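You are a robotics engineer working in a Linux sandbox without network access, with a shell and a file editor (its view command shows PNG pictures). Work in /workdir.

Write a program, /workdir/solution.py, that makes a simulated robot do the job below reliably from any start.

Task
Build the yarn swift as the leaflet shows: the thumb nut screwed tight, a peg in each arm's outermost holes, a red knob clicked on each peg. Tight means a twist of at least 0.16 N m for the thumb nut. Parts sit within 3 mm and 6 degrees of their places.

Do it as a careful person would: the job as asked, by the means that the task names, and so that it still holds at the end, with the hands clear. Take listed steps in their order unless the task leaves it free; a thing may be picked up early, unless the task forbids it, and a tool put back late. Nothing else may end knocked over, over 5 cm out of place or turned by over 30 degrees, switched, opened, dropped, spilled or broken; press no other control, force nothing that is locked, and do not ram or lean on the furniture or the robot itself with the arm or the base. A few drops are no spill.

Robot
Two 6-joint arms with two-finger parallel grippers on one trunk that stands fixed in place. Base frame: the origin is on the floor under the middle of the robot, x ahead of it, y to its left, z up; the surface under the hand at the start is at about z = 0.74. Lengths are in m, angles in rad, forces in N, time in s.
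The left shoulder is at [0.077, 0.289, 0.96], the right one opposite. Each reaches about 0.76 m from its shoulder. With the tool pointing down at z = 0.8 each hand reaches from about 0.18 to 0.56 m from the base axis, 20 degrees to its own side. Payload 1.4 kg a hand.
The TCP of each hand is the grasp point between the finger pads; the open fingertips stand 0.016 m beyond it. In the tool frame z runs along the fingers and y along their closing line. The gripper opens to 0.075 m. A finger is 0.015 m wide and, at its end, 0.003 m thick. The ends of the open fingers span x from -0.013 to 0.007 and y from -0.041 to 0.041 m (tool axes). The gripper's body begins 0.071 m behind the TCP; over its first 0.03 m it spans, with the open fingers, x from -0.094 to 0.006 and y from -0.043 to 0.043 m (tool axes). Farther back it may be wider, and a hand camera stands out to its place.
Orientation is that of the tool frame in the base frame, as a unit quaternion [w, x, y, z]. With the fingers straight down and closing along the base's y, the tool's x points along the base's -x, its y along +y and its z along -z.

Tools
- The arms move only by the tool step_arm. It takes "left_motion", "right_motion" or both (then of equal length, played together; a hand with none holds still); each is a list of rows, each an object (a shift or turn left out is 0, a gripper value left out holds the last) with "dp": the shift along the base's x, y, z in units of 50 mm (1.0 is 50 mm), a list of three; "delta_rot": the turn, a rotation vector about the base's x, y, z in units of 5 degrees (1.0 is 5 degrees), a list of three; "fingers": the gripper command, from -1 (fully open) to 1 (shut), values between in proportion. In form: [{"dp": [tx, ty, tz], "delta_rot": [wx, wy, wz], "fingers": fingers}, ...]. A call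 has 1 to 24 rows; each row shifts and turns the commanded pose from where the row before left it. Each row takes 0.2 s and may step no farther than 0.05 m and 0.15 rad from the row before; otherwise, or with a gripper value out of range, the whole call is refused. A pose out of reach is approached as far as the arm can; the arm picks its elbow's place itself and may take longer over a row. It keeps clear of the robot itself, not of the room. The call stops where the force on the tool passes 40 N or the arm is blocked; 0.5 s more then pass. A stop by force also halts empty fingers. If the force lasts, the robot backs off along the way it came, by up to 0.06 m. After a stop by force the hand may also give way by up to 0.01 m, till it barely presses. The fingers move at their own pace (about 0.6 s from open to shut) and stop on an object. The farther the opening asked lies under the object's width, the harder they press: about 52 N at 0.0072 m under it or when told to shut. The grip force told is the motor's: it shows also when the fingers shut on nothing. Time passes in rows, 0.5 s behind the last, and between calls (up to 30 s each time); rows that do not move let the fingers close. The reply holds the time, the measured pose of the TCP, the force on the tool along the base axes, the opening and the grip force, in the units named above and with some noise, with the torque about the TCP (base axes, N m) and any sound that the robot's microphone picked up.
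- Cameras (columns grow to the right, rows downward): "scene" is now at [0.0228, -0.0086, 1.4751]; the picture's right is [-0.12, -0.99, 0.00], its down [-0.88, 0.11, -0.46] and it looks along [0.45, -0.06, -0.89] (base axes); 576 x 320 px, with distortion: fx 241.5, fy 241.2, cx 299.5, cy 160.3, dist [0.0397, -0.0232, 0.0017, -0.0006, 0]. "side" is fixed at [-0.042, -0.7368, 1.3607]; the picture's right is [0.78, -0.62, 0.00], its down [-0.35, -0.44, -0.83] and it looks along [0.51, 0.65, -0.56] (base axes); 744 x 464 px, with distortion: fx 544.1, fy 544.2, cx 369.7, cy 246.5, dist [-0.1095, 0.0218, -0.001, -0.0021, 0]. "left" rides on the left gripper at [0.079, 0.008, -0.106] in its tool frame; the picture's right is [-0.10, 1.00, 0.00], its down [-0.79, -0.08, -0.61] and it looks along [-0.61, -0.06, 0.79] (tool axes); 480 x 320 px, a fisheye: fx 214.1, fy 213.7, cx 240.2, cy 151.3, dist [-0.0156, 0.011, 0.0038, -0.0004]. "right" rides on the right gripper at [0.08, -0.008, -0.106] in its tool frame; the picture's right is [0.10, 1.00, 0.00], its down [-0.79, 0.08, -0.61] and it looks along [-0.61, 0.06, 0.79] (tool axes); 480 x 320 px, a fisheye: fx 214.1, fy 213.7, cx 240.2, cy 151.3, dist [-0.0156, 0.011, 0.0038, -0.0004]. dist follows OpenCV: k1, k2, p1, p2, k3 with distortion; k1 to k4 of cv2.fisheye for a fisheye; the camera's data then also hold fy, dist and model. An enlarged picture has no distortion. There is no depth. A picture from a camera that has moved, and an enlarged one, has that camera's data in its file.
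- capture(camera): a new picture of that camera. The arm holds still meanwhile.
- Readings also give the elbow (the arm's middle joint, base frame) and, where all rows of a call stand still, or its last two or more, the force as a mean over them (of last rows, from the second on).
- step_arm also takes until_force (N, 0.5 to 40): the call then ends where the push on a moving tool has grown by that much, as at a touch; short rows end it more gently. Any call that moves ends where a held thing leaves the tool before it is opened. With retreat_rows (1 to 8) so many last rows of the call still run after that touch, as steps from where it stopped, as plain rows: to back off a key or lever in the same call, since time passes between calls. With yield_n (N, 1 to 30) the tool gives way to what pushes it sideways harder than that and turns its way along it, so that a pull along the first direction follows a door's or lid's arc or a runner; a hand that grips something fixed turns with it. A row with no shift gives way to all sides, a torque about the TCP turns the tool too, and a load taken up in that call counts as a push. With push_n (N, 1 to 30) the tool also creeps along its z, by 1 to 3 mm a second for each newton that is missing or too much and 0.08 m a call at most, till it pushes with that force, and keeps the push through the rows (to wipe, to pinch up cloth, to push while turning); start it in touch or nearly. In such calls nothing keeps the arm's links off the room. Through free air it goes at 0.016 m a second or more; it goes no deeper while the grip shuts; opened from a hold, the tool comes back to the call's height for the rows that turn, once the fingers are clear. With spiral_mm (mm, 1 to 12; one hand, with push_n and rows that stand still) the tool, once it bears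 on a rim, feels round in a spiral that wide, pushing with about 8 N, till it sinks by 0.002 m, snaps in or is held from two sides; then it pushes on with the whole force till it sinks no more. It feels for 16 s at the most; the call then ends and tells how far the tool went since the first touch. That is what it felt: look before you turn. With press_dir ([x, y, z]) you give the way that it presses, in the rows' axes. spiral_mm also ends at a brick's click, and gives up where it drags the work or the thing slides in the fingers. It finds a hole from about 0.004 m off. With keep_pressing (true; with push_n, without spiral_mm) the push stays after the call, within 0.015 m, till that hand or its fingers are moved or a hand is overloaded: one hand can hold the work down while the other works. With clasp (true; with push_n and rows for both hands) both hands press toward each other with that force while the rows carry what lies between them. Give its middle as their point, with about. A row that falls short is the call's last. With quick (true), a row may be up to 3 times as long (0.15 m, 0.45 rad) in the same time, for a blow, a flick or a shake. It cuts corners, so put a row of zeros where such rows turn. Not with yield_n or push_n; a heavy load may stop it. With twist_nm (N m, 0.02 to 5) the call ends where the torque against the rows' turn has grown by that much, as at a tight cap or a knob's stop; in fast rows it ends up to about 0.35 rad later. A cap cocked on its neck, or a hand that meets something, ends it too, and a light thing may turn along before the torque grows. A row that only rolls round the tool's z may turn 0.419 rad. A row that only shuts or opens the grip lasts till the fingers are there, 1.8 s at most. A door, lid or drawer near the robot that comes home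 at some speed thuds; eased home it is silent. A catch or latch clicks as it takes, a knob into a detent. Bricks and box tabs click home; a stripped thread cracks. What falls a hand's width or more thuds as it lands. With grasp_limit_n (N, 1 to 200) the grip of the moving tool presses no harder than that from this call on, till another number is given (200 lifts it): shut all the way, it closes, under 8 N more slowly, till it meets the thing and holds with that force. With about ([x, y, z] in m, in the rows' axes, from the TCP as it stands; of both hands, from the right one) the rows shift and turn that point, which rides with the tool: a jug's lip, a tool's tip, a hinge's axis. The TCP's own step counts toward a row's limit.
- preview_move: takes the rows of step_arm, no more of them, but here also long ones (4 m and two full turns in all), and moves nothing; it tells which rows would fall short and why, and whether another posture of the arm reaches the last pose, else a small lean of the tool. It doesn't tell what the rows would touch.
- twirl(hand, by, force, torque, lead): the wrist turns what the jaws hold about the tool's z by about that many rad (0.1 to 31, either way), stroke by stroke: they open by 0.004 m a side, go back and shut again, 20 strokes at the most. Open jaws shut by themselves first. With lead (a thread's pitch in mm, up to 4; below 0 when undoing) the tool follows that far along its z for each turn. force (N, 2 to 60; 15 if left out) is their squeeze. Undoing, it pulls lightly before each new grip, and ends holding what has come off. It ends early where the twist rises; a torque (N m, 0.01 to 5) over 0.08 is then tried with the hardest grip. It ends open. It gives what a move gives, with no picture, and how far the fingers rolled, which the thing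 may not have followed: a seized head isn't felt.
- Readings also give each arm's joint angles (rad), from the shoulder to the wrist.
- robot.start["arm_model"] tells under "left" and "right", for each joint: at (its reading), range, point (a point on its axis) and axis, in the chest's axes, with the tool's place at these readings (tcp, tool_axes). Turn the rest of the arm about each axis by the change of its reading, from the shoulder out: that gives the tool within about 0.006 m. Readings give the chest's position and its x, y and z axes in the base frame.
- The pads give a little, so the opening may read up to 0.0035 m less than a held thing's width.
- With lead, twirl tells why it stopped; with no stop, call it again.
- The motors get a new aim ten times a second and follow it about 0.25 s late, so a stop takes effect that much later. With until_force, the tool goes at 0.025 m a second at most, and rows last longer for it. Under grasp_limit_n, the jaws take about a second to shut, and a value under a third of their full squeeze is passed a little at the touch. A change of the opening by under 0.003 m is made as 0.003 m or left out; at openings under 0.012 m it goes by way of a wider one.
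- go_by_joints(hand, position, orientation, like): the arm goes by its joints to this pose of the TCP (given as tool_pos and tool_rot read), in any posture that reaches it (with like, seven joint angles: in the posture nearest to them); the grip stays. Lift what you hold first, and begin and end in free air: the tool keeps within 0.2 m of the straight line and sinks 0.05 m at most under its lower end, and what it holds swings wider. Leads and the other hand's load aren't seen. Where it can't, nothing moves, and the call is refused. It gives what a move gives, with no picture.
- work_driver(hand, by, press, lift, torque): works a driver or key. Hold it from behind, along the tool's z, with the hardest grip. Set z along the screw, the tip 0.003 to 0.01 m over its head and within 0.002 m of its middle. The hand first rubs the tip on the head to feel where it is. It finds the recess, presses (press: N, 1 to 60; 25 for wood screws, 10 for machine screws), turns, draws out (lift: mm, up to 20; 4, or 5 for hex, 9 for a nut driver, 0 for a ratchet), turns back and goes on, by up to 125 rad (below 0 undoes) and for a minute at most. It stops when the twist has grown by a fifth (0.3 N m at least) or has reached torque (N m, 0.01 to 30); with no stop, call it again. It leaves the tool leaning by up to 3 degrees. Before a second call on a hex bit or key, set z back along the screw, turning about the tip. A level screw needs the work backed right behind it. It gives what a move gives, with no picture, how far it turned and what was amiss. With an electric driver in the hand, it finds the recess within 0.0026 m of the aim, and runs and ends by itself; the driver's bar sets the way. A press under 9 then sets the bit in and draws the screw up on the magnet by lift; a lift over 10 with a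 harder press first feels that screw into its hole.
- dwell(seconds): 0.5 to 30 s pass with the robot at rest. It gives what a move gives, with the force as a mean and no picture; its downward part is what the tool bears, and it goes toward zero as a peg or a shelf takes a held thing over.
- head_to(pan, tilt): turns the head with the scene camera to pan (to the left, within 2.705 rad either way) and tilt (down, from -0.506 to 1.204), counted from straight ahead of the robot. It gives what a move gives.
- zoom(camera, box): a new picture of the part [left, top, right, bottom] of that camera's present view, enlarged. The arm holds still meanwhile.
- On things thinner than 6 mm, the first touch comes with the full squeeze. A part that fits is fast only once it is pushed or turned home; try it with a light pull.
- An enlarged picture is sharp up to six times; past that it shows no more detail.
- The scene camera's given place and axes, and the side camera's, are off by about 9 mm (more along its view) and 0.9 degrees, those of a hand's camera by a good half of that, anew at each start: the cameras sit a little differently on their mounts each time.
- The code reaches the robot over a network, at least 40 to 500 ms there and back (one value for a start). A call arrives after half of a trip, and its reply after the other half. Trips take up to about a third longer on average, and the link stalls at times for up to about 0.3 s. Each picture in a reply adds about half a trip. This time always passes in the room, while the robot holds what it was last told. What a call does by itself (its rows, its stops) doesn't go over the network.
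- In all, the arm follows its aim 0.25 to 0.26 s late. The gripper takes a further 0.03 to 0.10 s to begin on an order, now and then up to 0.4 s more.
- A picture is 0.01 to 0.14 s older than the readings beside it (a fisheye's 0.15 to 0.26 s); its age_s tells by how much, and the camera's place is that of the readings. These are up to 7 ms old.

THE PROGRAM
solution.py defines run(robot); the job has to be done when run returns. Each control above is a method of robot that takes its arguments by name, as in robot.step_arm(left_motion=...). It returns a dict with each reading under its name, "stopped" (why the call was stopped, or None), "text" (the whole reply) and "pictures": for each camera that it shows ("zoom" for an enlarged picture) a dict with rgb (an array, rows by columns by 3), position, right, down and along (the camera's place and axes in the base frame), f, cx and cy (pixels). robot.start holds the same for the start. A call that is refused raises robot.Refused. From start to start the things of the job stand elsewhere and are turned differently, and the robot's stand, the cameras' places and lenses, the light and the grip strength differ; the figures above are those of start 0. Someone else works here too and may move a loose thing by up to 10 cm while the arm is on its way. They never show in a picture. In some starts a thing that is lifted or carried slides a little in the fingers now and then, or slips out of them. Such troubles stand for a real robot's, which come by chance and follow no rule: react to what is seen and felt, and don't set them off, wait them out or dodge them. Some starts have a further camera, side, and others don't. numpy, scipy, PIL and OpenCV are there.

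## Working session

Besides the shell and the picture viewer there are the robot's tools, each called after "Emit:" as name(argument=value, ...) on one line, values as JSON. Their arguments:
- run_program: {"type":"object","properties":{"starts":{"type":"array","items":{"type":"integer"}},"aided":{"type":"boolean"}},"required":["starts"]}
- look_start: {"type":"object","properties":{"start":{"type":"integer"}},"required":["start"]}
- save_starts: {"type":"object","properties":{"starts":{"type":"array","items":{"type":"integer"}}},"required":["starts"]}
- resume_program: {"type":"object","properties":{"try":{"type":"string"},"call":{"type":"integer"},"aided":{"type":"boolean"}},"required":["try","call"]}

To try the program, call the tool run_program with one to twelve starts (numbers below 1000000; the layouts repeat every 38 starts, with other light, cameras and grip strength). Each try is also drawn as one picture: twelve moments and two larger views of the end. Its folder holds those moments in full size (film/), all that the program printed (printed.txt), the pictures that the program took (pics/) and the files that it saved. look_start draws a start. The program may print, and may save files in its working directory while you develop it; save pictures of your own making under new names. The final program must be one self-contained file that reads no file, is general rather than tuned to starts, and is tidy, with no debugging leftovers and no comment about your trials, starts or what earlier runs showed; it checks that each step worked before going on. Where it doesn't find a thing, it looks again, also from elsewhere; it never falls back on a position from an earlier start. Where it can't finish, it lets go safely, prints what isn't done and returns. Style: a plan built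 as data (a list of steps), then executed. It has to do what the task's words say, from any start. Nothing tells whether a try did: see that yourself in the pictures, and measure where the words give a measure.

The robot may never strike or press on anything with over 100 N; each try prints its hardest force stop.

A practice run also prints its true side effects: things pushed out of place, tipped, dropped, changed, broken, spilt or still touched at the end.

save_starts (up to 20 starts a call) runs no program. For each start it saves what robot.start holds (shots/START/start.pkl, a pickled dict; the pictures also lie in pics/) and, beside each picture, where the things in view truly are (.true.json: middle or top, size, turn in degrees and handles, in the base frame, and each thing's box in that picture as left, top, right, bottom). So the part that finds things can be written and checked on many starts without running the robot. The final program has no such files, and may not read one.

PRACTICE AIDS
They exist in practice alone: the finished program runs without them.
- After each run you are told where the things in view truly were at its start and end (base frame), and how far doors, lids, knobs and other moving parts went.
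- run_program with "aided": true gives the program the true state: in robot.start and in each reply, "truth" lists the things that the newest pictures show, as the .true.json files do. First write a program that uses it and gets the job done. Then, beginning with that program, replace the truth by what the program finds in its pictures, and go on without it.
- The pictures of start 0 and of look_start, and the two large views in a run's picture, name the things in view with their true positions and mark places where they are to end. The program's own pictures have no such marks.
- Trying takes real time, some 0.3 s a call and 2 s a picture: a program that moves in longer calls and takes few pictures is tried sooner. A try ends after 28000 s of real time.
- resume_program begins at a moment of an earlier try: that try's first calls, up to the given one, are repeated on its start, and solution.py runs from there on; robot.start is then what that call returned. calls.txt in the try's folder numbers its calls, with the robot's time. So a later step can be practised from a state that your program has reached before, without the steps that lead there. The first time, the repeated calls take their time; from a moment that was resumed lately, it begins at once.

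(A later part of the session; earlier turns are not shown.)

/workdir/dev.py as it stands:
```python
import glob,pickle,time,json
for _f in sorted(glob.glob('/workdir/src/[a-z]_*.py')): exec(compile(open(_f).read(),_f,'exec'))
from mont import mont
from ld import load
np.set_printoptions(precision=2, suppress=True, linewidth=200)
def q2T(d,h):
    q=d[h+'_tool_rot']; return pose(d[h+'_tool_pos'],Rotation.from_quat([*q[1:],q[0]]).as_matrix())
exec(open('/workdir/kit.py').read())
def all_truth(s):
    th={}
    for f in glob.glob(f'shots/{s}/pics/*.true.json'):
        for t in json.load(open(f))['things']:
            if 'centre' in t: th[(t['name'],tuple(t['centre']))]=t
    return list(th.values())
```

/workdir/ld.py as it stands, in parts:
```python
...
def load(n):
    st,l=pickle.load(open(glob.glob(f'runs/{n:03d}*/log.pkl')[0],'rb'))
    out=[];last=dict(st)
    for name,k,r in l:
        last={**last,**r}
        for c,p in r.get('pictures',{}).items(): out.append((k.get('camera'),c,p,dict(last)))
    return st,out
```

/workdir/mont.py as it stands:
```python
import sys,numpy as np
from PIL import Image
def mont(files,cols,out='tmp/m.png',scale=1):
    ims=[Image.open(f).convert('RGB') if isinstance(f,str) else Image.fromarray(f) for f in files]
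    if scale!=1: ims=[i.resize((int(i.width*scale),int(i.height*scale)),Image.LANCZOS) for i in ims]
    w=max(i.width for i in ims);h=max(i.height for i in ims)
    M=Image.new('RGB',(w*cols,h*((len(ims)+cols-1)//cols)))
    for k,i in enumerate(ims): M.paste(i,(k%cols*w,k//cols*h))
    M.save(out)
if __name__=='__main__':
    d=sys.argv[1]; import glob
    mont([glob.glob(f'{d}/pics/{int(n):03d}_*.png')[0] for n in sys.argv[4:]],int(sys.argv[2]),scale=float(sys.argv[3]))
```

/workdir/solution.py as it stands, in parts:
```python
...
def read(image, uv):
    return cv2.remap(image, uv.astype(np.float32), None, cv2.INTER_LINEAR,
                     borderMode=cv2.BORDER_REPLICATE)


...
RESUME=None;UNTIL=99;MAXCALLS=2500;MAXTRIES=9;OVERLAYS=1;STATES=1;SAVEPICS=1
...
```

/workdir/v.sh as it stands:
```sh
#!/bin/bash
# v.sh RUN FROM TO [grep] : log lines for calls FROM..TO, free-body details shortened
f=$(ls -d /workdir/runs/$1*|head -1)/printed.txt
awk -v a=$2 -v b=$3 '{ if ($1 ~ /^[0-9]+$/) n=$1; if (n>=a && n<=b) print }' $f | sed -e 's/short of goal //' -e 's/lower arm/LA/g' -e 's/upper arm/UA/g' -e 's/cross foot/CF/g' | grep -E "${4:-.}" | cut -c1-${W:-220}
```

```bash
cd /workdir && F="sed -e s/|.foot.*//;s/board.[0-9.]*.//;s/.open.0.*//"; ./v.sh 032_start0 545 548 'take|reloc'; ./v.sh 032_start7 630 668 | $F | cut -c1-170; ./v.sh 032_start7 683 866 'look.*knob|take|set_down|put_as|grip|->' | grep -v trim | $F | sed -e 's/look \[[^]]*\]//' | cut -c1-120;  python3 - <<'E'
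import pickle,numpy as np
st,log=pickle.load(open('runs/032_start0/log.pkl','rb'))
n,k,r=log[561]; print(n,[np.round(np.array(x['dp'])*50,1).tolist()+np.round(np.array(x['delta_rot'])*5,1).tolist() for x in k['right_motion']]); print(r['text'][:900])
print(log[558][2]['right_tool_pos'],log[558][2]['right_tool_rot'])
E
```

```text
 547   -> take False
 547 relocate knob@[520, -499, 745]
 547  take <c3.8 right knob@[520, -499, 745] pitch 20 along 0 roll 0 tilt 26>
 630   soft  [-2.5 -2.8 -6.7 -0.6 1.6 -0.1] F [-9.0 -3.3 -0.9] tz -0.11
 631   push 12 [-4.8 -0.4 1.6 -0.2 1.1 0.3] F [-7.0 -3.4 9.7] tz -0.05
 632   push 18 [-7.6 -2.6 7.6 -0.4 1.6 0] F [2 0 16] tz -0.05
 633   push 23 [-5 -1 14 0 1 0] F [-1 -1 16] tz 0.03
 634   push 28 [-2 2 16 1 -0 0] F [-3 -2 18] tz -0.01
 634   -> press_knob False
the knob did not go in; once more
 635  soft  [1 4 18 1 -2 1] F [-5.2 -4.7 -2.7] tz 0.04
 635  line_up right peg@[538, -33, 811]  0.007
 637   look [1.3 -0.6 -0.8 -0.1 -0.3 -0.3] | knob [0.3 -0.1 2.9 -0.1 -0.6 0] 0.49/71 E[1,-5,0]t0/48 
 643   trim 6 x [-0.9 5.3 9.5 0.8 -0.9 0.3] -> [0.9 0.8 0.4 -0.8 -0.4 0.5] left 1.4
 644   look [-0.2 -0.1 0.1 0 0.1 0] | knob [-0.7 0.2 0.3 0.1 0.3 0.1] 0.42/45 E[0,-5,1]t1/49 
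 646   trim 2 x [2.2 0.8 0.7 -0.3 -1.5 0.1] -> [-0.2 -0.2 0.5 -0.3 -0.9 -0.3] left 0.4
 647  soft  [0.5 -0.7 -3.0 -0.2 0.3 -0.1] F [-3.8 -2.3 1.0] tz 0.02
 647  press_knob right  
 648   soft  [0.7 -3.1 -2.7 -0.4 0.6 -0.4] F [-11 -4 -2] tz -0.01
 649   push 12 [1.6 0.3 7.7 0.8 -0.4 0] F [-7.1 -2.7 9.2] tz 0.05
 650   push 18 [2.0 1.0 8.1 0.9 -0.6 0] F [5 2 13] tz 0.00
 651   push 23 [4 3 11 1 -1 0] F [4 2 17] tz 0.05
 652   push 28 [6 4 15 2 -2 -0] F [2 0 19] tz 0.06
 652   -> press_knob False
the knob did not go in; once more
 653  soft  [-0.3 0.6 4.7 0.4 -0.3 0] F [-6.9 -5.2 -2.2] tz 0.10
 653  line_up right peg@[538, -33, 812]  0.007
 655   look [-0.1 0 -0.2 0 0.1 0] | knob [1.4 -0.1 0.1 0 -0.6 0.1] 0.44/68 E[1,-4,0]t1/53 
 656   trim 1 x [-1.5 2.2 -3.4 0 0.2 0.5] -> [0.4 0.3 0.9 -0.3 -0.4 0.2] left 0.5
 657   look [0 0 0.3 0 0 0] | knob [-1.0 0 0.3 0 0.2 0.1] 0.18/44 E[-1,-4,0]t1/53 
 662   trim 5 x [2.0 2.1 -1.8 -0.3 -0.4 0.5] -> [-0.4 -0.1 0.7 -1.1 -0.3 1.7] left 0.8
 663   look [0 0 0 0 0 0] | knob [0.2 -0.2 -0.4 0 1.1 0] 0.43/49 E[1,-5,1]t1/53 
 685    | knob [1.4 -0.1 -0.1 0 0 0] 0.42/67 E[1,-5,0]t2/51 
 693    | knob [0.4 -0.1 0.2 0 -1.5 0] 0.39/79 E[-4,19,11]t11/59 
 697    | knob [0.1 0.2 -0.1 0 0.1 0.1] 0.40/67 E[-1,17,13]t6/53 
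 700    | knob [-1.3 -0.3 0.7 -0.1 0.7 0] 0.19/52 E[-1,16,12]t5/52 
 709   -> press_knob False
 722   -> push_arms True
 725    | knob [0.8 0.5 -0.6 0.2 -0.4 0.2] 0.56/66 E[1,-9,-1]t3/46 
 732    | knob [-1.1 -0.4 1.6 -0.2 -0.3 0] 0.15/53 E[1,-9,2]t2/47 
 740   -> press_knob False
 743    | knob [0.5 0.4 -0.7 0.1 1.0 0.2] 0.45/66 E[1,-7,0]t1/52 
 748    | knob [0.1 -0.1 -0.7 0 0.6 0] 0.48/46 E[2,-7,0]t2/54 
 752    | knob [-0.1 0 0.1 0 -0.3 0] 0.48/44 E[2,-7,0]t1/53 
 754    | knob [0 0.1 0 0 0 0.1] 0.42/45 E[1,-8,0]t1/54 
 760   -> press_knob False
 763    | knob [0.7 0.1 0 0 -0.3 0.1] 0.54/65 E[1,-7,0]t1/54 
 769    | knob [-1.0 -0.1 0.3 0 0.2 0.1] 0.38/45 E[1,-7,0]t2/54 
 779   -> press_knob False
 782    | knob [0.8 -0.1 -0.1 0 -0.8 0.1] 0.44/68 E[1,-6,0]t2/54 
 786    | knob [-0.8 0.1 0 0 1.1 0.1] 0.35/46 E[1,-7,1]t2/55 
 792   -> press_knob False
 795  grip 0.014 ->0.0139
 809   -> push_arms True
 809 put_aside right
 809  set_down right 
 812    | knob [1.9 -0.4 -0.2 -0.2 -1.8 0] 0.54/70 E[-2,-8,-1]t1/51
 814    grip 0.036 ->0.0353
 817     | knob [5.8 1.6 0 0 0 0.1] 1.00/77 E[-8,-8,0]t0/0
 817 take <c3.2 right knob@[466, -317, 749] pitch 28 along 0 roll 0 tilt 0>
 821    | knob [0 0.1 0 0 0 0.3] 0.99/80 E[-8,-8,0]t0/0
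 824  grip 0.000 ->0.0226
 825  -> take True
 828    | knob [0.8 0.1 -1.7 0 1.5 0] 0.80/75 E[-2,-10,-1]t0/1 
 835    | knob [-0.2 0.2 0.2 0.2 -1.1 0] 0.59/51 E[-2,-11,0]t1/2 
 839    | knob [-0.7 -0.1 0.7 -0.1 0 0] 0.63/51 E[-3,-12,1]t3/3 
 847   -> press_knob False
 850    | knob [0.2 -0.1 -0.4 0 1.3 0] 0.78/80 E[-3,-10,0]t0/1 
 857    | knob [-0.2 0.1 0.3 0 -0.7 0] 0.56/50 E[-3,-13,0]t2/2 
 864    | knob [0.1 0 -0.1 0 -0.4 0] 0.61/49 E[-3,-12,0]t1/1 
step_arm [[-10.8, 0.2, -25.9, 0.8, 2.7, -0.5], [0.5, -1.2, -8.5, -0.4, -0.6, -0.0], [0.5, -1.2, -8.5, -0.4, -0.6, -0.0], [0.0, 0.0, 0.0, 0.0, 0.0, 0.0], [0.0, 0.0, 0.0, 0.0, 0.0, 0.0]]
time_s: 850.3
left_tool_pos: [0.2434, 0.3559, 1.0215]
left_tool_rot: [-0.025, -0.157, 0.987, -0.011]
left_force: [-0.4, 0.1, 0.0]
left_mean force: [0.4, -0.67, -0.32]
left_torque: [0.0, 0.01, 0.0]
left_opening: 0.0428
left_gripper_force: 0.1
left_joint angles: [-0.309, -0.08, 0.0, 1.749, 1.527, 1.557, 0.005]
left_elbow: [0.059, 0.2999, 1.223]
right_tool_pos: [0.3623, -0.3955, 0.7686]
right_tool_rot: [0.184, 0.118, 0.976, -0.009]
right_force: [-0.3, -0.1, 4.3]
right_mean force: [-3.99, 0.76, 28.33]
right_torque: [-0.05, 0.05, -0.06]
right_opening: 0.0224
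right_gripper_force: 51.9
right_joint angles: [-0.326, 0.368, 0.0, 2.342, 0.065, 1.513, -0.075]
right_elbow: [0.1691, -0.3371, 1.2061]
right joints allow a turn about the tool's z of: [2.269, -2.094]
chest position: [-0.0, 0.0003, 0.9599]
chest axes: [[1.0, 0.0, 0.0001], [0.0, 1.0, -0.0001], [-0.0001, 0.0001, 1.0]]
head pan, tilt: [-0.052
[0.3697, -0.396, 0.7944] [0.195, 0.116, 0.974, -0.008]
```

```bash
cd /workdir && cat > tru.py <<'E'
"""tru.py RUN FROM TO names.. : true poses of the things nearest to the moving hand, call by call"""
exec(open('dev.py').read())
import sys,re
d=sorted(glob.glob('runs/%s*'%sys.argv[1]))[0]; st,log=pickle.load(open(d+'/log.pkl','rb'))
m=re.findall(r"^RESUME=\('[^']*', ?(\d+)\)",open(d+'/solution.py').read(),re.M); base=int(m[-1]) if m else 0
p=None
for i,(n,k,r) in enumerate(log,base+1):
    if n=='step_arm': h='left' if 'left_motion' in k else 'right'; p=np.array(r[h+'_tool_pos'])
    if int(sys.argv[2])<=i<=int(sys.argv[3]) and n=='step_arm':
        out=[]
        for name in sys.argv[4:]:
            ts=[t for t in r.get('truth',[]) if name in t['name'] and 'centre' in t]
            if ts: t=min(ts,key=lambda t:np.linalg.norm(t['centre']-p)); out.append('%s %s t%d y%d'%(name,np.round(np.array(t['centre'])*1000).astype(int).tolist(),t['tilt'],t['yaw']))
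        print(i,'F',np.round(r[h+'_force']).astype(int).tolist(),*out,r.get('heard',''))
E
F="sed -e s/|.foot.*|.peg/|peg/;s/|.foot.*//;s/board.[0-9.]*.//;s/.open.0.*//"; W=400 ./v.sh 032_start7 592 630 | $F | cut -c1-170; python3 tru.py 032_start7 612 636 knob 'swift peg' 'swift foot'
cat > t21.py <<'E'
exec(open('rp.py').read())
for run in ('032_start0','032_start7','032_start15'):
    for h in (0,1):
        L=[]
        for f in sorted(glob.glob('runs/%s/look*.pkl'%run))[::2]:
            class U(pickle.Unpickler):
                def persistent_load(s,i): return None if i=='ROBOT' else globals()[i]
            b,a=U(open(f,'rb')).load()
            if a[0] is b.arms[h]: L.append(b.arms[h].lag*1000)
        L=np.array(L); w=(L[:,1]-L[:,0])/2; m=L.mean(1)
        print(run,h,len(L),'half width',*['%d/%d/%d'%tuple(np.percentile(w[:,j],[5,50,97])) for j in range(6)],' mean',*['%d/%d/%d'%tuple(np.percentile(m[:,j],[3,50,97])) for j in range(6)])
E
python3 t21.py
```

```text
 592   soft  [-4.6 -0.8 -8.3 -1.2 0.7 0.6] F [-6.7 -9.6 -2.0] tz -0.02
 593   push 12 [-1.6 0.9 1.4 0 -0.1 0.2] F [0 0 12] tz -0.07
 594   !! right {'heard': 'snap'}
 594   push 18 [-1.5 1.3 3.8 0.1 -0.2 0.3] F [2 2 14] tz -0.01
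 595   soft  [-4.0 1.3 -5.4 -0.6 0.6 0.3] F [-0.9 -1.4 -0.9] tz -0.02
 596   soft  [0.4 -0.1 2.2 0.5 0 0.1] F [5.7 7.9 2.0] tz 0.00
 596   -> press_knob True
 596  let_go right 0.045
 597   grip 0.036 ->0.0357
 600  look [-0.5 0.7 0.9 0 0 -0.1] |peg [-1.0 -0.4 0.4 -0.2 0 0] 1.00/84 E[0,-6,0]t0/0
#### done: click knob 3 onto a peg 32 calls
== checkpoint real 1789s call 600
 600 turn_arms -0.055 0.140
 600 relocate knob@[508, -310, 745]
 600  take <c6.9 right knob@[508, -310, 745] pitch 36 along 0 roll -9 tilt 23>
 601   travel right [508, -337, 809] off [3.4 3.9 7.7 0.2 -0.9 0.6]
 601   inspect right knob@[508, -310, 745]
 603    look [3.8 -2.3 6.7 -0.1 -0.2 0] | knob [-2.5 -3.9 0.9 0 0 0] 0.72/82 E[-11,-12,4]t23/0
 603   -> take False
 603 turn_arms -0.055 0.140
 603 take <c3.5 right knob@[516, -310, 740] pitch 28 along 0 roll 0 tilt 0>
 604  travel right [488, -310, 804] off [-2.9 2.6 -1.0 -0.1 -0.1 -0.2]
 604  inspect right knob@[516, -310, 740]
 606   look [-1.7 0.8 -2.3 0.2 0.5 -0.6] | knob [-0.3 -2.1 0 0 0 0] 1.00/65 E[-9,-9,0]t0/0
 608  trim 1 x [-5.1 0.7 -6.6 0.1 0.5 0.1] -> [0.3 -0.9 0.4 -0.5 -0.8 0] left 0.5
 609  grip 0.000 ->0.0229
 609  forget knob@[516, -312, 740]
 610  -> take True
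 610 insert right peg@[538, -35, 810] 
 611  travel right [533, -37, 939] off [4.1 -2.9 -3.4 0.1 -0.3 -0.3]
 611  line_up right peg@[538, -35, 810]  0.007
 613   look [-2.1 2.2 0.6 0.3 -0.2 1.0] | knob [0.3 0.2 -2.9 0.2 1.2 0] 0.81/77 E[-1,-7,0]t1/2 |peg [0.9 1.0 0.6 0.2 -0.3 0.5] 0.93/137 E[-4,-10,2]t0/0
 619   trim 6 x [7 -4 -15 1 -2 -1] -> [-0.1 -0.6 1.0 1.6 -2.1 1.1] left 1.2
 620   look [-0.1 0 0.1 0 0 0] | knob [0.1 0 0 0 -0.8 0.1] 0.66/50 E[-1,-8,1]t1/1 |peg [0.6 0.3 0.7 0 -0.6 0.1] 1.00/83 E[-4,-9,2]t1/0
 626   trim 6 x [-0.4 -0.6 1.6 1.5 -2.0 1.1] -> [1.8 0.8 0.8 1.3 -1.8 1.1] left 2.9
 627   look [0 0 0.3 0 0 0] | knob [0.2 -0.1 -0.3 0 0.4 0] 0.64/50 E[-1,-7,0]t1/1 |peg [-0.6 0 -0.6 0 0.1 0] 1.00/83 E[-4,-10,2]t1/0
 628   trim 1 x [1.2 0.5 0.1 1.5 -2.0 1.1] -> [0 0.2 -0.4 1.5 -1.8 0.6] left 0.7
 629  soft  [1.7 0.7 2.9 0.2 -0.4 0] F [-7.4 -2.2 -0.9] tz 0.00
 629  press_knob right  
 630   soft  [-2.5 -2.8 -6.7 -0.6 1.6 -0.1] F [-9.0 -3.3 -0.9] tz -0.11
614 F [-3, 0, -1] knob [539, -23, 911] t1 y114 swift peg [542, -24, 854] t0 y-102 swift foot [382, -26, 794] t0 y-93 
615 F [2, 1, -2] knob [539, -26, 911] t1 y114 swift peg [542, -24, 854] t0 y-102 swift foot [382, -26, 794] t0 y-93 
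616 F [6, 4, 1] knob [541, -24, 915] t1 y113 swift peg [542, -24, 854] t0 y-102 swift foot [382, -26, 794] t0 y-93 
617 F [4, 2, 1] knob [541, -24, 915] t1 y113 swift peg [542, -24, 854] t0 y-102 swift foot [382, -26, 794] t0 y-93 
618 F [-2, -1, -2] knob [539, -26, 914] t1 y113 swift peg [542, -24, 854] t0 y-102 swift foot [382, -26, 794] t0 y-93 
619 F [3, 1, 1] knob [540, -25, 914] t1 y113 swift peg [542, -24, 854] t0 y-102 swift foot [382, -26, 794] t0 y-93 
621 F [0, 1, -2] knob [539, -26, 914] t1 y113 swift peg [542, -24, 854] t0 y-102 swift foot [382, -26, 794] t0 y-93 
622 F [7, 3, 2] knob [541, -25, 915] t1 y113 swift peg [542, -24, 854] t0 y-102 swift foot [382, -26, 794] t0 y-93 
623 F [2, 2, 0] knob [538, -28, 908] t1 y114 swift peg [542, -24, 854] t0 y-102 swift foot [382, -26, 794] t0 y-93 
624 F [9, 5, 2] knob [538, -27, 921] t1 y113 swift peg [542, -24, 854] t0 y-102 swift foot [382, -26, 794] t0 y-93 
625 F [2, 0, 3] knob [538, -26, 919] t1 y113 swift peg [542, -24, 854] t0 y-102 swift foot [382, -26, 794] t0 y-93 
626 F [1, 1, 2] knob [538, -27, 916] t1 y113 swift peg [542, -24, 854] t0 y-102 swift foot [382, -26, 794] t0 y-93 
628 F [5, 2, 2] knob [539, -27, 916] t1 y113 swift peg [542, -24, 854] t0 y-102 swift foot [382, -26, 794] t0 y-93 
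629 F [-7, -2, -1] knob [537, -28, 901] t1 y113 swift peg [542, -25, 846] t0 y-102 swift foot [382, -26, 794] t0 y-93 
630 F [-9, -3, -1] knob [552, -24, 895] t4 y114 swift peg [548, -22, 841] t10 y-100 swift foot [382, -26, 794] t1 y-93 
631 F [-7, -3, 10] knob [556, -26, 889] t4 y113 swift peg [550, -23, 835] t13 y-101 swift foot [383, -26, 794] t1 y-93 
632 F [2, 0, 16] knob [560, -25, 885] t8 y112 swift peg [553, -22, 833] t17 y-101 swift foot [383, -26, 795] t2 y-93 
633 F [-1, -1, 16] knob [557, -26, 880] t40 y111 swift peg [553, -22, 832] t17 y-101 swift foot [383, -26, 795] t2 y-93 
634 F [-3, -2, 18] knob [554, -29, 879] t43 y111 swift peg [552, -23, 832] t16 y-101 swift foot [382, -25, 795] t2 y-93 
635 F [-5, -5, -3] knob [537, -35, 907] t48 y112 swift peg [541, -26, 853] t0 y-100 swift foot [381, -25, 794] t0 y-93 
032_start0 0 12 half width 0/3/4 20/25/27 11/16/19 14/18/21 9/13/15 11/14/17  mean -1/2/5 -12/-3/1 -10/2/17 -19/-11/10 0/2/8 -1/3/11
032_start0 1 45 half width 0/3/5 16/24/30 14/20/28 7/12/19 10/11/22 7/11/14  mean -18/-6/3 -9/-1/18 -62/-21/-2 -2/16/30 -9/0/8 -17/-4/2
032_start7 0 18 half width 1/4/7 17/21/25 11/15/16 10/12/14 9/11/15 10/12/15  mean -4/-1/1 -20/-6/5 -16/2/23 -15/-3/4 -2/0/2 -8/-2/2
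032_start7 1 50 half width 0/3/6 18/23/31 14/15/28 12/15/20 6/10/14 13/15/21  mean -6/-1/8 -24/-2/7 -37/-8/0 -4/3/24 -8/0/7 -9/0/3
032_start15 0 14 half width 2/3/5 18/23/27 9/11/17 10/13/14 11/12/16 9/11/14  mean -3/0/4 -10/-4/2 -5/3/10 -8/0/3 -1/0/4 -5/1/4
032_start15 1 28 half width 2/4/8 18/22/28 13/18/24 10/15/17 4/9/11 9/11/13  mean -2/0/6 -15/-7/5 -12/-1/11 -11/-2/6 -3/1/3 -2/1/3
```

```bash
cd /workdir && ls && wc -l src/*.py
```

```text
an1.py
base.py
crop.py
dev.py
dims.py
dry.sh
e1.py
e2.py
e3.py
e4.py
e5.py
ed.py
kin.py
kit.py
last.sh
ld.py
lib0.py
mk.py
mo.py
mont.py
pics
pre.py
rp.py
runs
shots
slip.py
solution.py
src
start0
t1.py
t10.py
t11.py
t12.py
t13.py
t14.py
t15.py
t16.py
t17.py
t18.py
t19.py
t2.py
t20.py
t21.py
t3.py
t4.py
t5.py
t6.py
t7.py
t8.py
t9.py
tmp
tru.py
v.sh
w.py
x_common.py
   134 src/a_geom.py
   236 src/b_model.py
   269 src/c_vision.py
   228 src/d_arm.py
   171 src/e_find.py
   204 src/f_bench.py
   273 src/g_hands.py
   312 src/h_skills.py
   208 src/i_plan.py
  2035 total
```

```bash
cd /workdir && cat src/a_geom.py src/b_model.py
```

```text
"""Builds the yarn swift: feet, spacer, washer, arms, thumb nut, pegs and knobs.

The arms are soft and their readings are degrees off, so every fine move is aimed by
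fitting a solid model of the kit to the hand camera's pictures. The job itself is the
list PLAN at the end of the file.
"""
import contextlib
import copy
import functools
import itertools
from collections import Counter, namedtuple

import cv2
import numpy as np
from scipy.spatial import ConvexHull, cKDTree
from scipy.spatial.transform import Rotation

MM = 0.001
DEG = np.pi / 180
X, Y, Z = np.eye(3)


# --------------------------------------------------------------------------- rigid motions

def unit(v):
    return v / (np.linalg.norm(v, axis=-1, keepdims=True) + 1e-12)


def turn(rotvec):
    return cv2.Rodrigues(np.asarray(rotvec, float))[0]


def rotvec(R):
    return Rotation.from_matrix(R).as_rotvec()


def squared(R):
    """The rotation nearest to a matrix of rounded axes."""
    return Rotation.from_matrix(R).as_matrix()


def pose(p=(0, 0, 0), R=None):
    T = np.eye(4)
    T[:3, 3] = p
    if R is not None:
        T[:3, :3] = R
    return T


def flat(x, y, z, yaw=0.0):
    return pose((x, y, z), turn(Z * yaw))


def inv(T):
    return pose(-T[:3, :3].T @ T[:3, 3], T[:3, :3].T)


def apply(T, points):
    return np.asarray(points) @ T[:3, :3].T + T[:3, 3]


def twist(d):
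    """The motion that a six-vector (shift, turn) stands for."""
    return pose(d[:3], turn(d[3:]))


def untwist(T):
    return np.r_[T[:3, 3], rotvec(T[:3, :3])]


def shifted(T, v):
    return pose(T[:3, 3] + v, T[:3, :3])


def turned(T, w, about):
    R = turn(w)
    return pose(about + R @ (T[:3, 3] - about), R @ T[:3, :3])


def pose_errors(goals, poses):
    """Shift and turn, in base axes, from each pose to its goal."""
    turns = Rotation.from_matrix(goals[:, :3, :3] @ poses[:, :3, :3].transpose(0, 2, 1))
    return np.c_[goals[:, :3, 3] - poses[:, :3, 3], turns.as_rotvec()]


def nudged(poses, error):
    """Poses shifted and turned, each about its own origin, by a six-vector in base axes."""
    poses = np.array(poses)
    poses[..., :3, 3] += error[:3]
    poses[..., :3, :3] = turn(error[3:]) @ poses[..., :3, :3]
    return poses


def swing(a, b):
    """The shortest turn, as a rotation vector, from direction a to direction b."""
    axis = np.cross(a, b)
    if np.linalg.norm(axis) < 1e-9 and a @ b < 0:
        return np.pi * unit(np.cross(a, [0.3, 0.5, 0.8]))
    return unit(axis) * np.arctan2(np.linalg.norm(axis), a @ b)


def yaw_of(T):
    return np.arctan2(T[1, 0], T[0, 0])


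def tilt_of(T):
    return np.arccos(np.clip(T[2, 2], -1, 1))


def wrap(angle, period=2 * np.pi):
    return (angle + period / 2) % period - period / 2


def spun_like(T, other, step=1e-9):
    """A pose turned about its own z, by whole steps, to be as like another as it can."""
    return T @ flat(0, 0, 0, step * np.round(yaw_of(inv(T) @ other) / step))


def heading(angle):
    return np.array([np.cos(angle), np.sin(angle), 0.0])


def spread(shift_mm, turn_deg):
    """Covariance of a pose from standard deviations along and about its own axes."""
    return np.diag(np.r_[np.ones(3) * shift_mm * MM, np.ones(3) * turn_deg * DEG] ** 2)


def carry_over(cov, T):
    """A covariance given in one frame, seen from the frame that stands at T in it."""
    R, p = T[:3, :3], T[:3, 3]
    A = np.zeros((6, 6))
    A[:3, :3] = A[3:, 3:] = R.T
    A[:3, 3:] = R.T @ np.cross(np.eye(3), p).T
    return A @ cov @ A.T


# --------------------------------------------------------------------------- the solid model

# stuff: its two hues and its lightness (see features), counted from those of the green mat
LOOKS = {"mat": (0, 0, 0), "wood": (0.35, -0.11, 0.04), "dark": (0.45, -0.05, -0.15),
         "rim": (0.42, -0.08, -0.15), "steel": (0.17, 0.09, 0.0), "white": (0.19, 0.1, 0.2),
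         "brass": (0.3, -0.46, -0.22), "red": (0.95, 0.02, -0.17), "hole": (0.5, -0.2, -0.5),
         "finger": (0.2, 0.1, -0.33), "shade": (0.45, -0.05, -0.32), "unknown": (0, 0, 0)}
GLARE = {"wood": (0.23, -0.04, 0.14), "dark": (0.33, -0.01, 0.0),      # a second look, by the light
         "brass": (0.2, -0.05, 0.2), "steel": (0.17, 0.05, -0.2), "shade": (0.33, -0.01, -0.2)}
STUFF = list(LOOKS)
PALETTE = np.array([[LOOKS[s] for s in STUFF], [GLARE.get(s, LOOKS[s]) for s in STUFF]], np.float32)


class Solid:
    """A convex solid of one stuff, given by its corners in mm."""

    def __init__(self, corners, stuff, edges=True):
        corners = np.asarray(corners, float) * MM
        hull = ConvexHull(corners)
        self.stuff = STUFF.index(stuff)
        self.corners = corners[hull.vertices]
        self.centre = (corners.max(0) + corners.min(0)) / 2
        self.radius = np.linalg.norm(corners - self.centre, axis=1).max()
        self.planes = np.unique(np.round(hull.equations, 7), axis=0)
        pieces = []
        for face, (simplex, others) in enumerate(zip(hull.simplices, hull.neighbors)):
            for k, other in enumerate(others):
                n, m = hull.equations[face, :3], hull.equations[other, :3]
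                if other > face and n @ m < 0.99999:
                    a, b = corners[np.delete(simplex, k)]
                    t = np.linspace(0, 1, int(np.linalg.norm(b - a) / 0.008) + 2)[:, None]
                    line = a + t * (b - a)
                    pieces += [(p, q, n, m) for p, q in zip(line, line[1:])]
        self.pieces = np.array(pieces).reshape(-1, 4, 3)
        ends = self.pieces[:, :2].reshape(-1, 3)
        self.samples = ends[np.unique(np.round(ends / 0.004), axis=0, return_index=True)[1]]
        if not edges:
            self.pieces = self.pieces[:0]

    def hit(self, origin, rays):
        """How far each ray goes before it enters the solid (inf if it never does)."""
        depth = np.full(len(rays), np.inf)
        to_centre = self.centre - origin
        near = np.flatnonzero(to_centre @ to_centre - (rays @ to_centre) ** 2 < self.radius ** 2)
        slope = rays[near] @ self.planes[:, :3].T
        t = -(self.planes[:, :3] @ origin + self.planes[:, 3]) / np.where(slope == 0, 1e-12, slope)
        enter = np.where(slope < 0, t, -np.inf).max(1)
        leave = np.where(slope >= 0, t, np.inf).min(1)
        inside = (enter < leave) & (enter > 0)
        depth[near[inside]] = enter[inside]
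        return depth

    def moved(self, T):
        other = copy.copy(self)
        other.corners, other.centre = apply(T, self.corners), apply(T, self.centre)
        other.samples = apply(T, self.samples)
        normals = self.planes[:, :3] @ T[:3, :3].T
        other.planes = np.c_[normals, self.planes[:, 3] - normals @ T[:3, 3]]
        other.pieces = self.pieces @ T[:3, :3].T + np.outer([1, 1, 0, 0], T[:3, 3])
        return other

    def gap(self, points):
        """A lower bound of each point's distance from the solid; below zero inside it."""
        return (points @ self.planes[:, :3].T + self.planes[:, 3]).max(1)


def box(x, y, z, stuff, edges=True):
    return Solid(list(itertools.product(x, y, z)), stuff, edges)


def lathe(profile, stuff, x=0.0, sides=32, edges=True):
    """A turned solid from (radius, height) pairs."""
    angles = np.arange(sides) * 2 * np.pi / sides
    grow = 2 / (1 + np.cos(np.pi / sides))
    return Solid([(x + grow * r * np.cos(a), grow * r * np.sin(a), z)
                  for r, z in profile for a in angles], stuff, edges)


def bore(radius, low, high, x=0.0):
    """A hole, drawn as a dark disc just under either face."""
    return lathe([(radius, low + 0.8), (radius, high - 0.8)], "hole", x, 20)


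def bar(length, stuff, notch_up, holes=()):
    """A half-lapped bar with its origin under its middle."""
    half, lap = length / 2, (0, 9) if notch_up else (9, 18)
    ends = [box((s * NOTCH, s * half), (-15, 15), (0, 18), stuff) for s in (-1, 1)]
    return (ends + [box((-NOTCH, NOTCH), (-15, 15), lap, stuff), bore(4.35, *lap)]
            + [bore(4.35, 0, 18, s * x) for x in holes for s in (-1, 1)])


def finger(side):
    """One finger in the tool's axes, with its inner face at y = 0."""
    def slab(*levels):
        return [(x, side * y, z) for level, z in levels for x, y in level]
    return [Solid(slab(*levels), "finger") for levels in zip(FINGER, FINGER[1:])]


NOTCH = 15.6
HOLES = (100, 130, 160)
FINGER = [([(6.0, 0), (6.0, 2.7), (-6.7, 2.7), (-6.7, 0)], 16.0),
          ([(6.3, 0.95), (6.3, 7.6), (-30.8, 5.3), (-30.8, 0.95)], -11.5),
          ([(8.0, 4.1), (8.0, 27.5), (-73.6, 12.0), (-73.6, 4.1)], -62.0)]
MAT, STEP = np.array([(-150, 170), (-410, 410)]), 9       # the board's extent and thickness
RACK = np.array([(41, 69), (-390, -210)])
TOP = 0.74 + STEP * MM
# where the board's post and rack hold their parts
FIXTURES = {"washer": [flat(-0.010, 0.190, 0.008)],
            "peg": [flat(0.055, y, 0.003) for y in (-0.233, -0.278, -0.323, -0.368)]}
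SHAPES = {
    "board": [box(*MAT, (-1, 0), "mat"), box(*MAT, (-STEP, -1), "rim", edges=False),
              box((-190, 900), (-1200, 1200), (-30, -STEP), "wood", edges=False),
              box(*RACK, (0, 18), "wood"),
              lathe([(3.7, 0), (3.7, 18)], "wood", sides=12).moved(FIXTURES["washer"][0] @ flat(0, 0, -0.008))],
    "foot": bar(250, "dark", True)[:3] + [lathe([(3.85, 9), (3.85, 89.2), (3.05, 90)], "steel", sides=20)],
    "cross foot": bar(250, "dark", False),
    "lower arm": bar(360, "wood", True, HOLES),
    "upper arm": bar(360, "wood", False, HOLES),
    "spacer": [lathe([(19, 0), (20, 1), (20, 7), (16, 13)], "wood"),
               lathe([(16, 12), (16, 22)], "wood"),
               lathe([(16, 21), (20, 27), (20, 33), (19, 34)], "wood"), bore(4.35, 0, 34)],
    "washer": [lathe([(16.5, 0), (17, 0.5), (17, 5.5), (16.5, 6)], "white")],
    "nut": [lathe([(9, 0), (9, 4.5)], "brass"), bore(4.5, 0, 19),
            lathe([(9, 3.7), (14.2, 6), (14.2, 17), (12.1, 19)], "brass")],
    "peg": [lathe([(2.85, 0), (3.85, 1), (3.85, 15)], "dark", sides=20),
            lathe([(6.85, 15), (6.85, 82)], "dark", sides=24),
            lathe([(3, 82), (3, 88), (2.3, 89)], "dark", sides=16)],
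    "knob": [lathe([(11.4, 0), (12, 1), (12, 10), (11.6, 12), (10, 16), (6.5, 19), (2, 20)],
                   "red", sides=24)],
    "gripper": [box((-94, 10), (-50, 50), (-100, -63), "finger", edges=False),
                lathe([(36, -210), (36, -100)], "finger", x=-44, sides=12, edges=False)],
    "camera": [box((60, 100), (-26, 26), (-135, -90), "finger", edges=False)],
    "leaflet": [Solid([(x, y, z) for x, z in ((178, -9), (328, 251), (380, -9)) for y in (-235, 235)],
                      "unknown", edges=False)],
    "platform": [box((-80, 157), (-432, 432), (805, 865), "unknown", edges=False)],
}
SHADED = {"peg": [lathe([(6.8, 81.8), (6.8, 82.1)], "shade", sides=24)]}      # while under the hand
FINGERS = {side: finger(side) for side in (1, -1)}


def extent(kind):
    """Half the width, and the height, of a kind of part."""
    return np.vstack([solid.corners for solid in SHAPES[kind]]).max(0)[1:]


class Body:
    """A thing with its pose T, in the room or, when carried, in the tool's frame.

    A part that is built in rides on its base and moves with it; home is its place there,
    or in the hand.
    """

    def __init__(self, kind, T, cov=None, carried=False):
        self.kind, self.T, self.cov, self.carried = kind, T, cov, carried
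        self.solids = list(SHAPES[kind])
        self.base, self.home, self.riders = None, None, []
        self.support, self.seen, self.tries = 0.0, 0, 0

    @property
    def p(self):
        return self.T[:3, 3]

    @property
    def seat(self):
        return self.T if self.base is None else inv(self.base.T) @ self.T

    @property
    def middle(self):
        return apply(self.T, Z * extent(self.kind)[1] / 2)

    @property
    def askew(self):
        return tilt_of(self.T) > 3 * DEG

    @property
    def lying(self):
        return tilt_of(self.T) > 60 * DEG

    @property
    def expected(self):
        return self.seat if self.home is None else spun_like(self.home, self.seat)

    @property
    def chain(self):
        """The body and all that it rides on."""
        return [self] + (self.base.chain if self.base else [])

    @property
    def family(self):
        return [self] + [body for rider in self.riders for body in rider.family]

    def place(self, T):
        seats = [rider.seat for rider in self.riders]
        self.T = pose(T[:3, 3], squared(T[:3, :3]))
        for rider, seat in zip(self.riders, seats):
            rider.place(self.T @ seat)

    def mount(self, base, seat=None):
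        if self.base is not None:
            self.base.riders = [rider for rider in self.base.riders if rider is not self]
        self.base, self.home = base, seat
        if base is not None:
            base.riders = base.riders + [self]
            self.place(base.T @ seat)


def gripper(opening):
    hand = Body("gripper", pose(), spread(5, 0.5), carried=True)
    for side, solids in FINGERS.items():
        hand.solids += [solid.moved(pose(Y * side * opening / 2)) for solid in solids]
    return hand


class Room:
    """The solids of some bodies, to measure gaps from."""

    def __init__(self, bodies):
        self.solids = [solid.moved(body.T) for body in bodies for solid in body.solids
                       if solid.stuff != STUFF.index("hole")]
        self.centres = np.array([solid.centre for solid in self.solids])
        self.radii = np.array([solid.radius for solid in self.solids])

    def gap(self, solids, T, enough=0.03):
        """The smallest gap, up to enough, between the room and solids that stand at T."""
        least, back = enough, inv(T)
        for mine in solids:
            centre = apply(T, mine.centre)
            apart = np.linalg.norm(self.centres - centre, axis=1) - self.radii - mine.radius
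            for k in np.flatnonzero(apart < least):
                theirs = self.solids[k]
                if theirs.gap(centre[None])[0] < mine.radius + least:
                    least = min(least, theirs.gap(apply(T, mine.samples)).min(),
                                mine.gap(apply(back, theirs.samples)).min())
        return least
```

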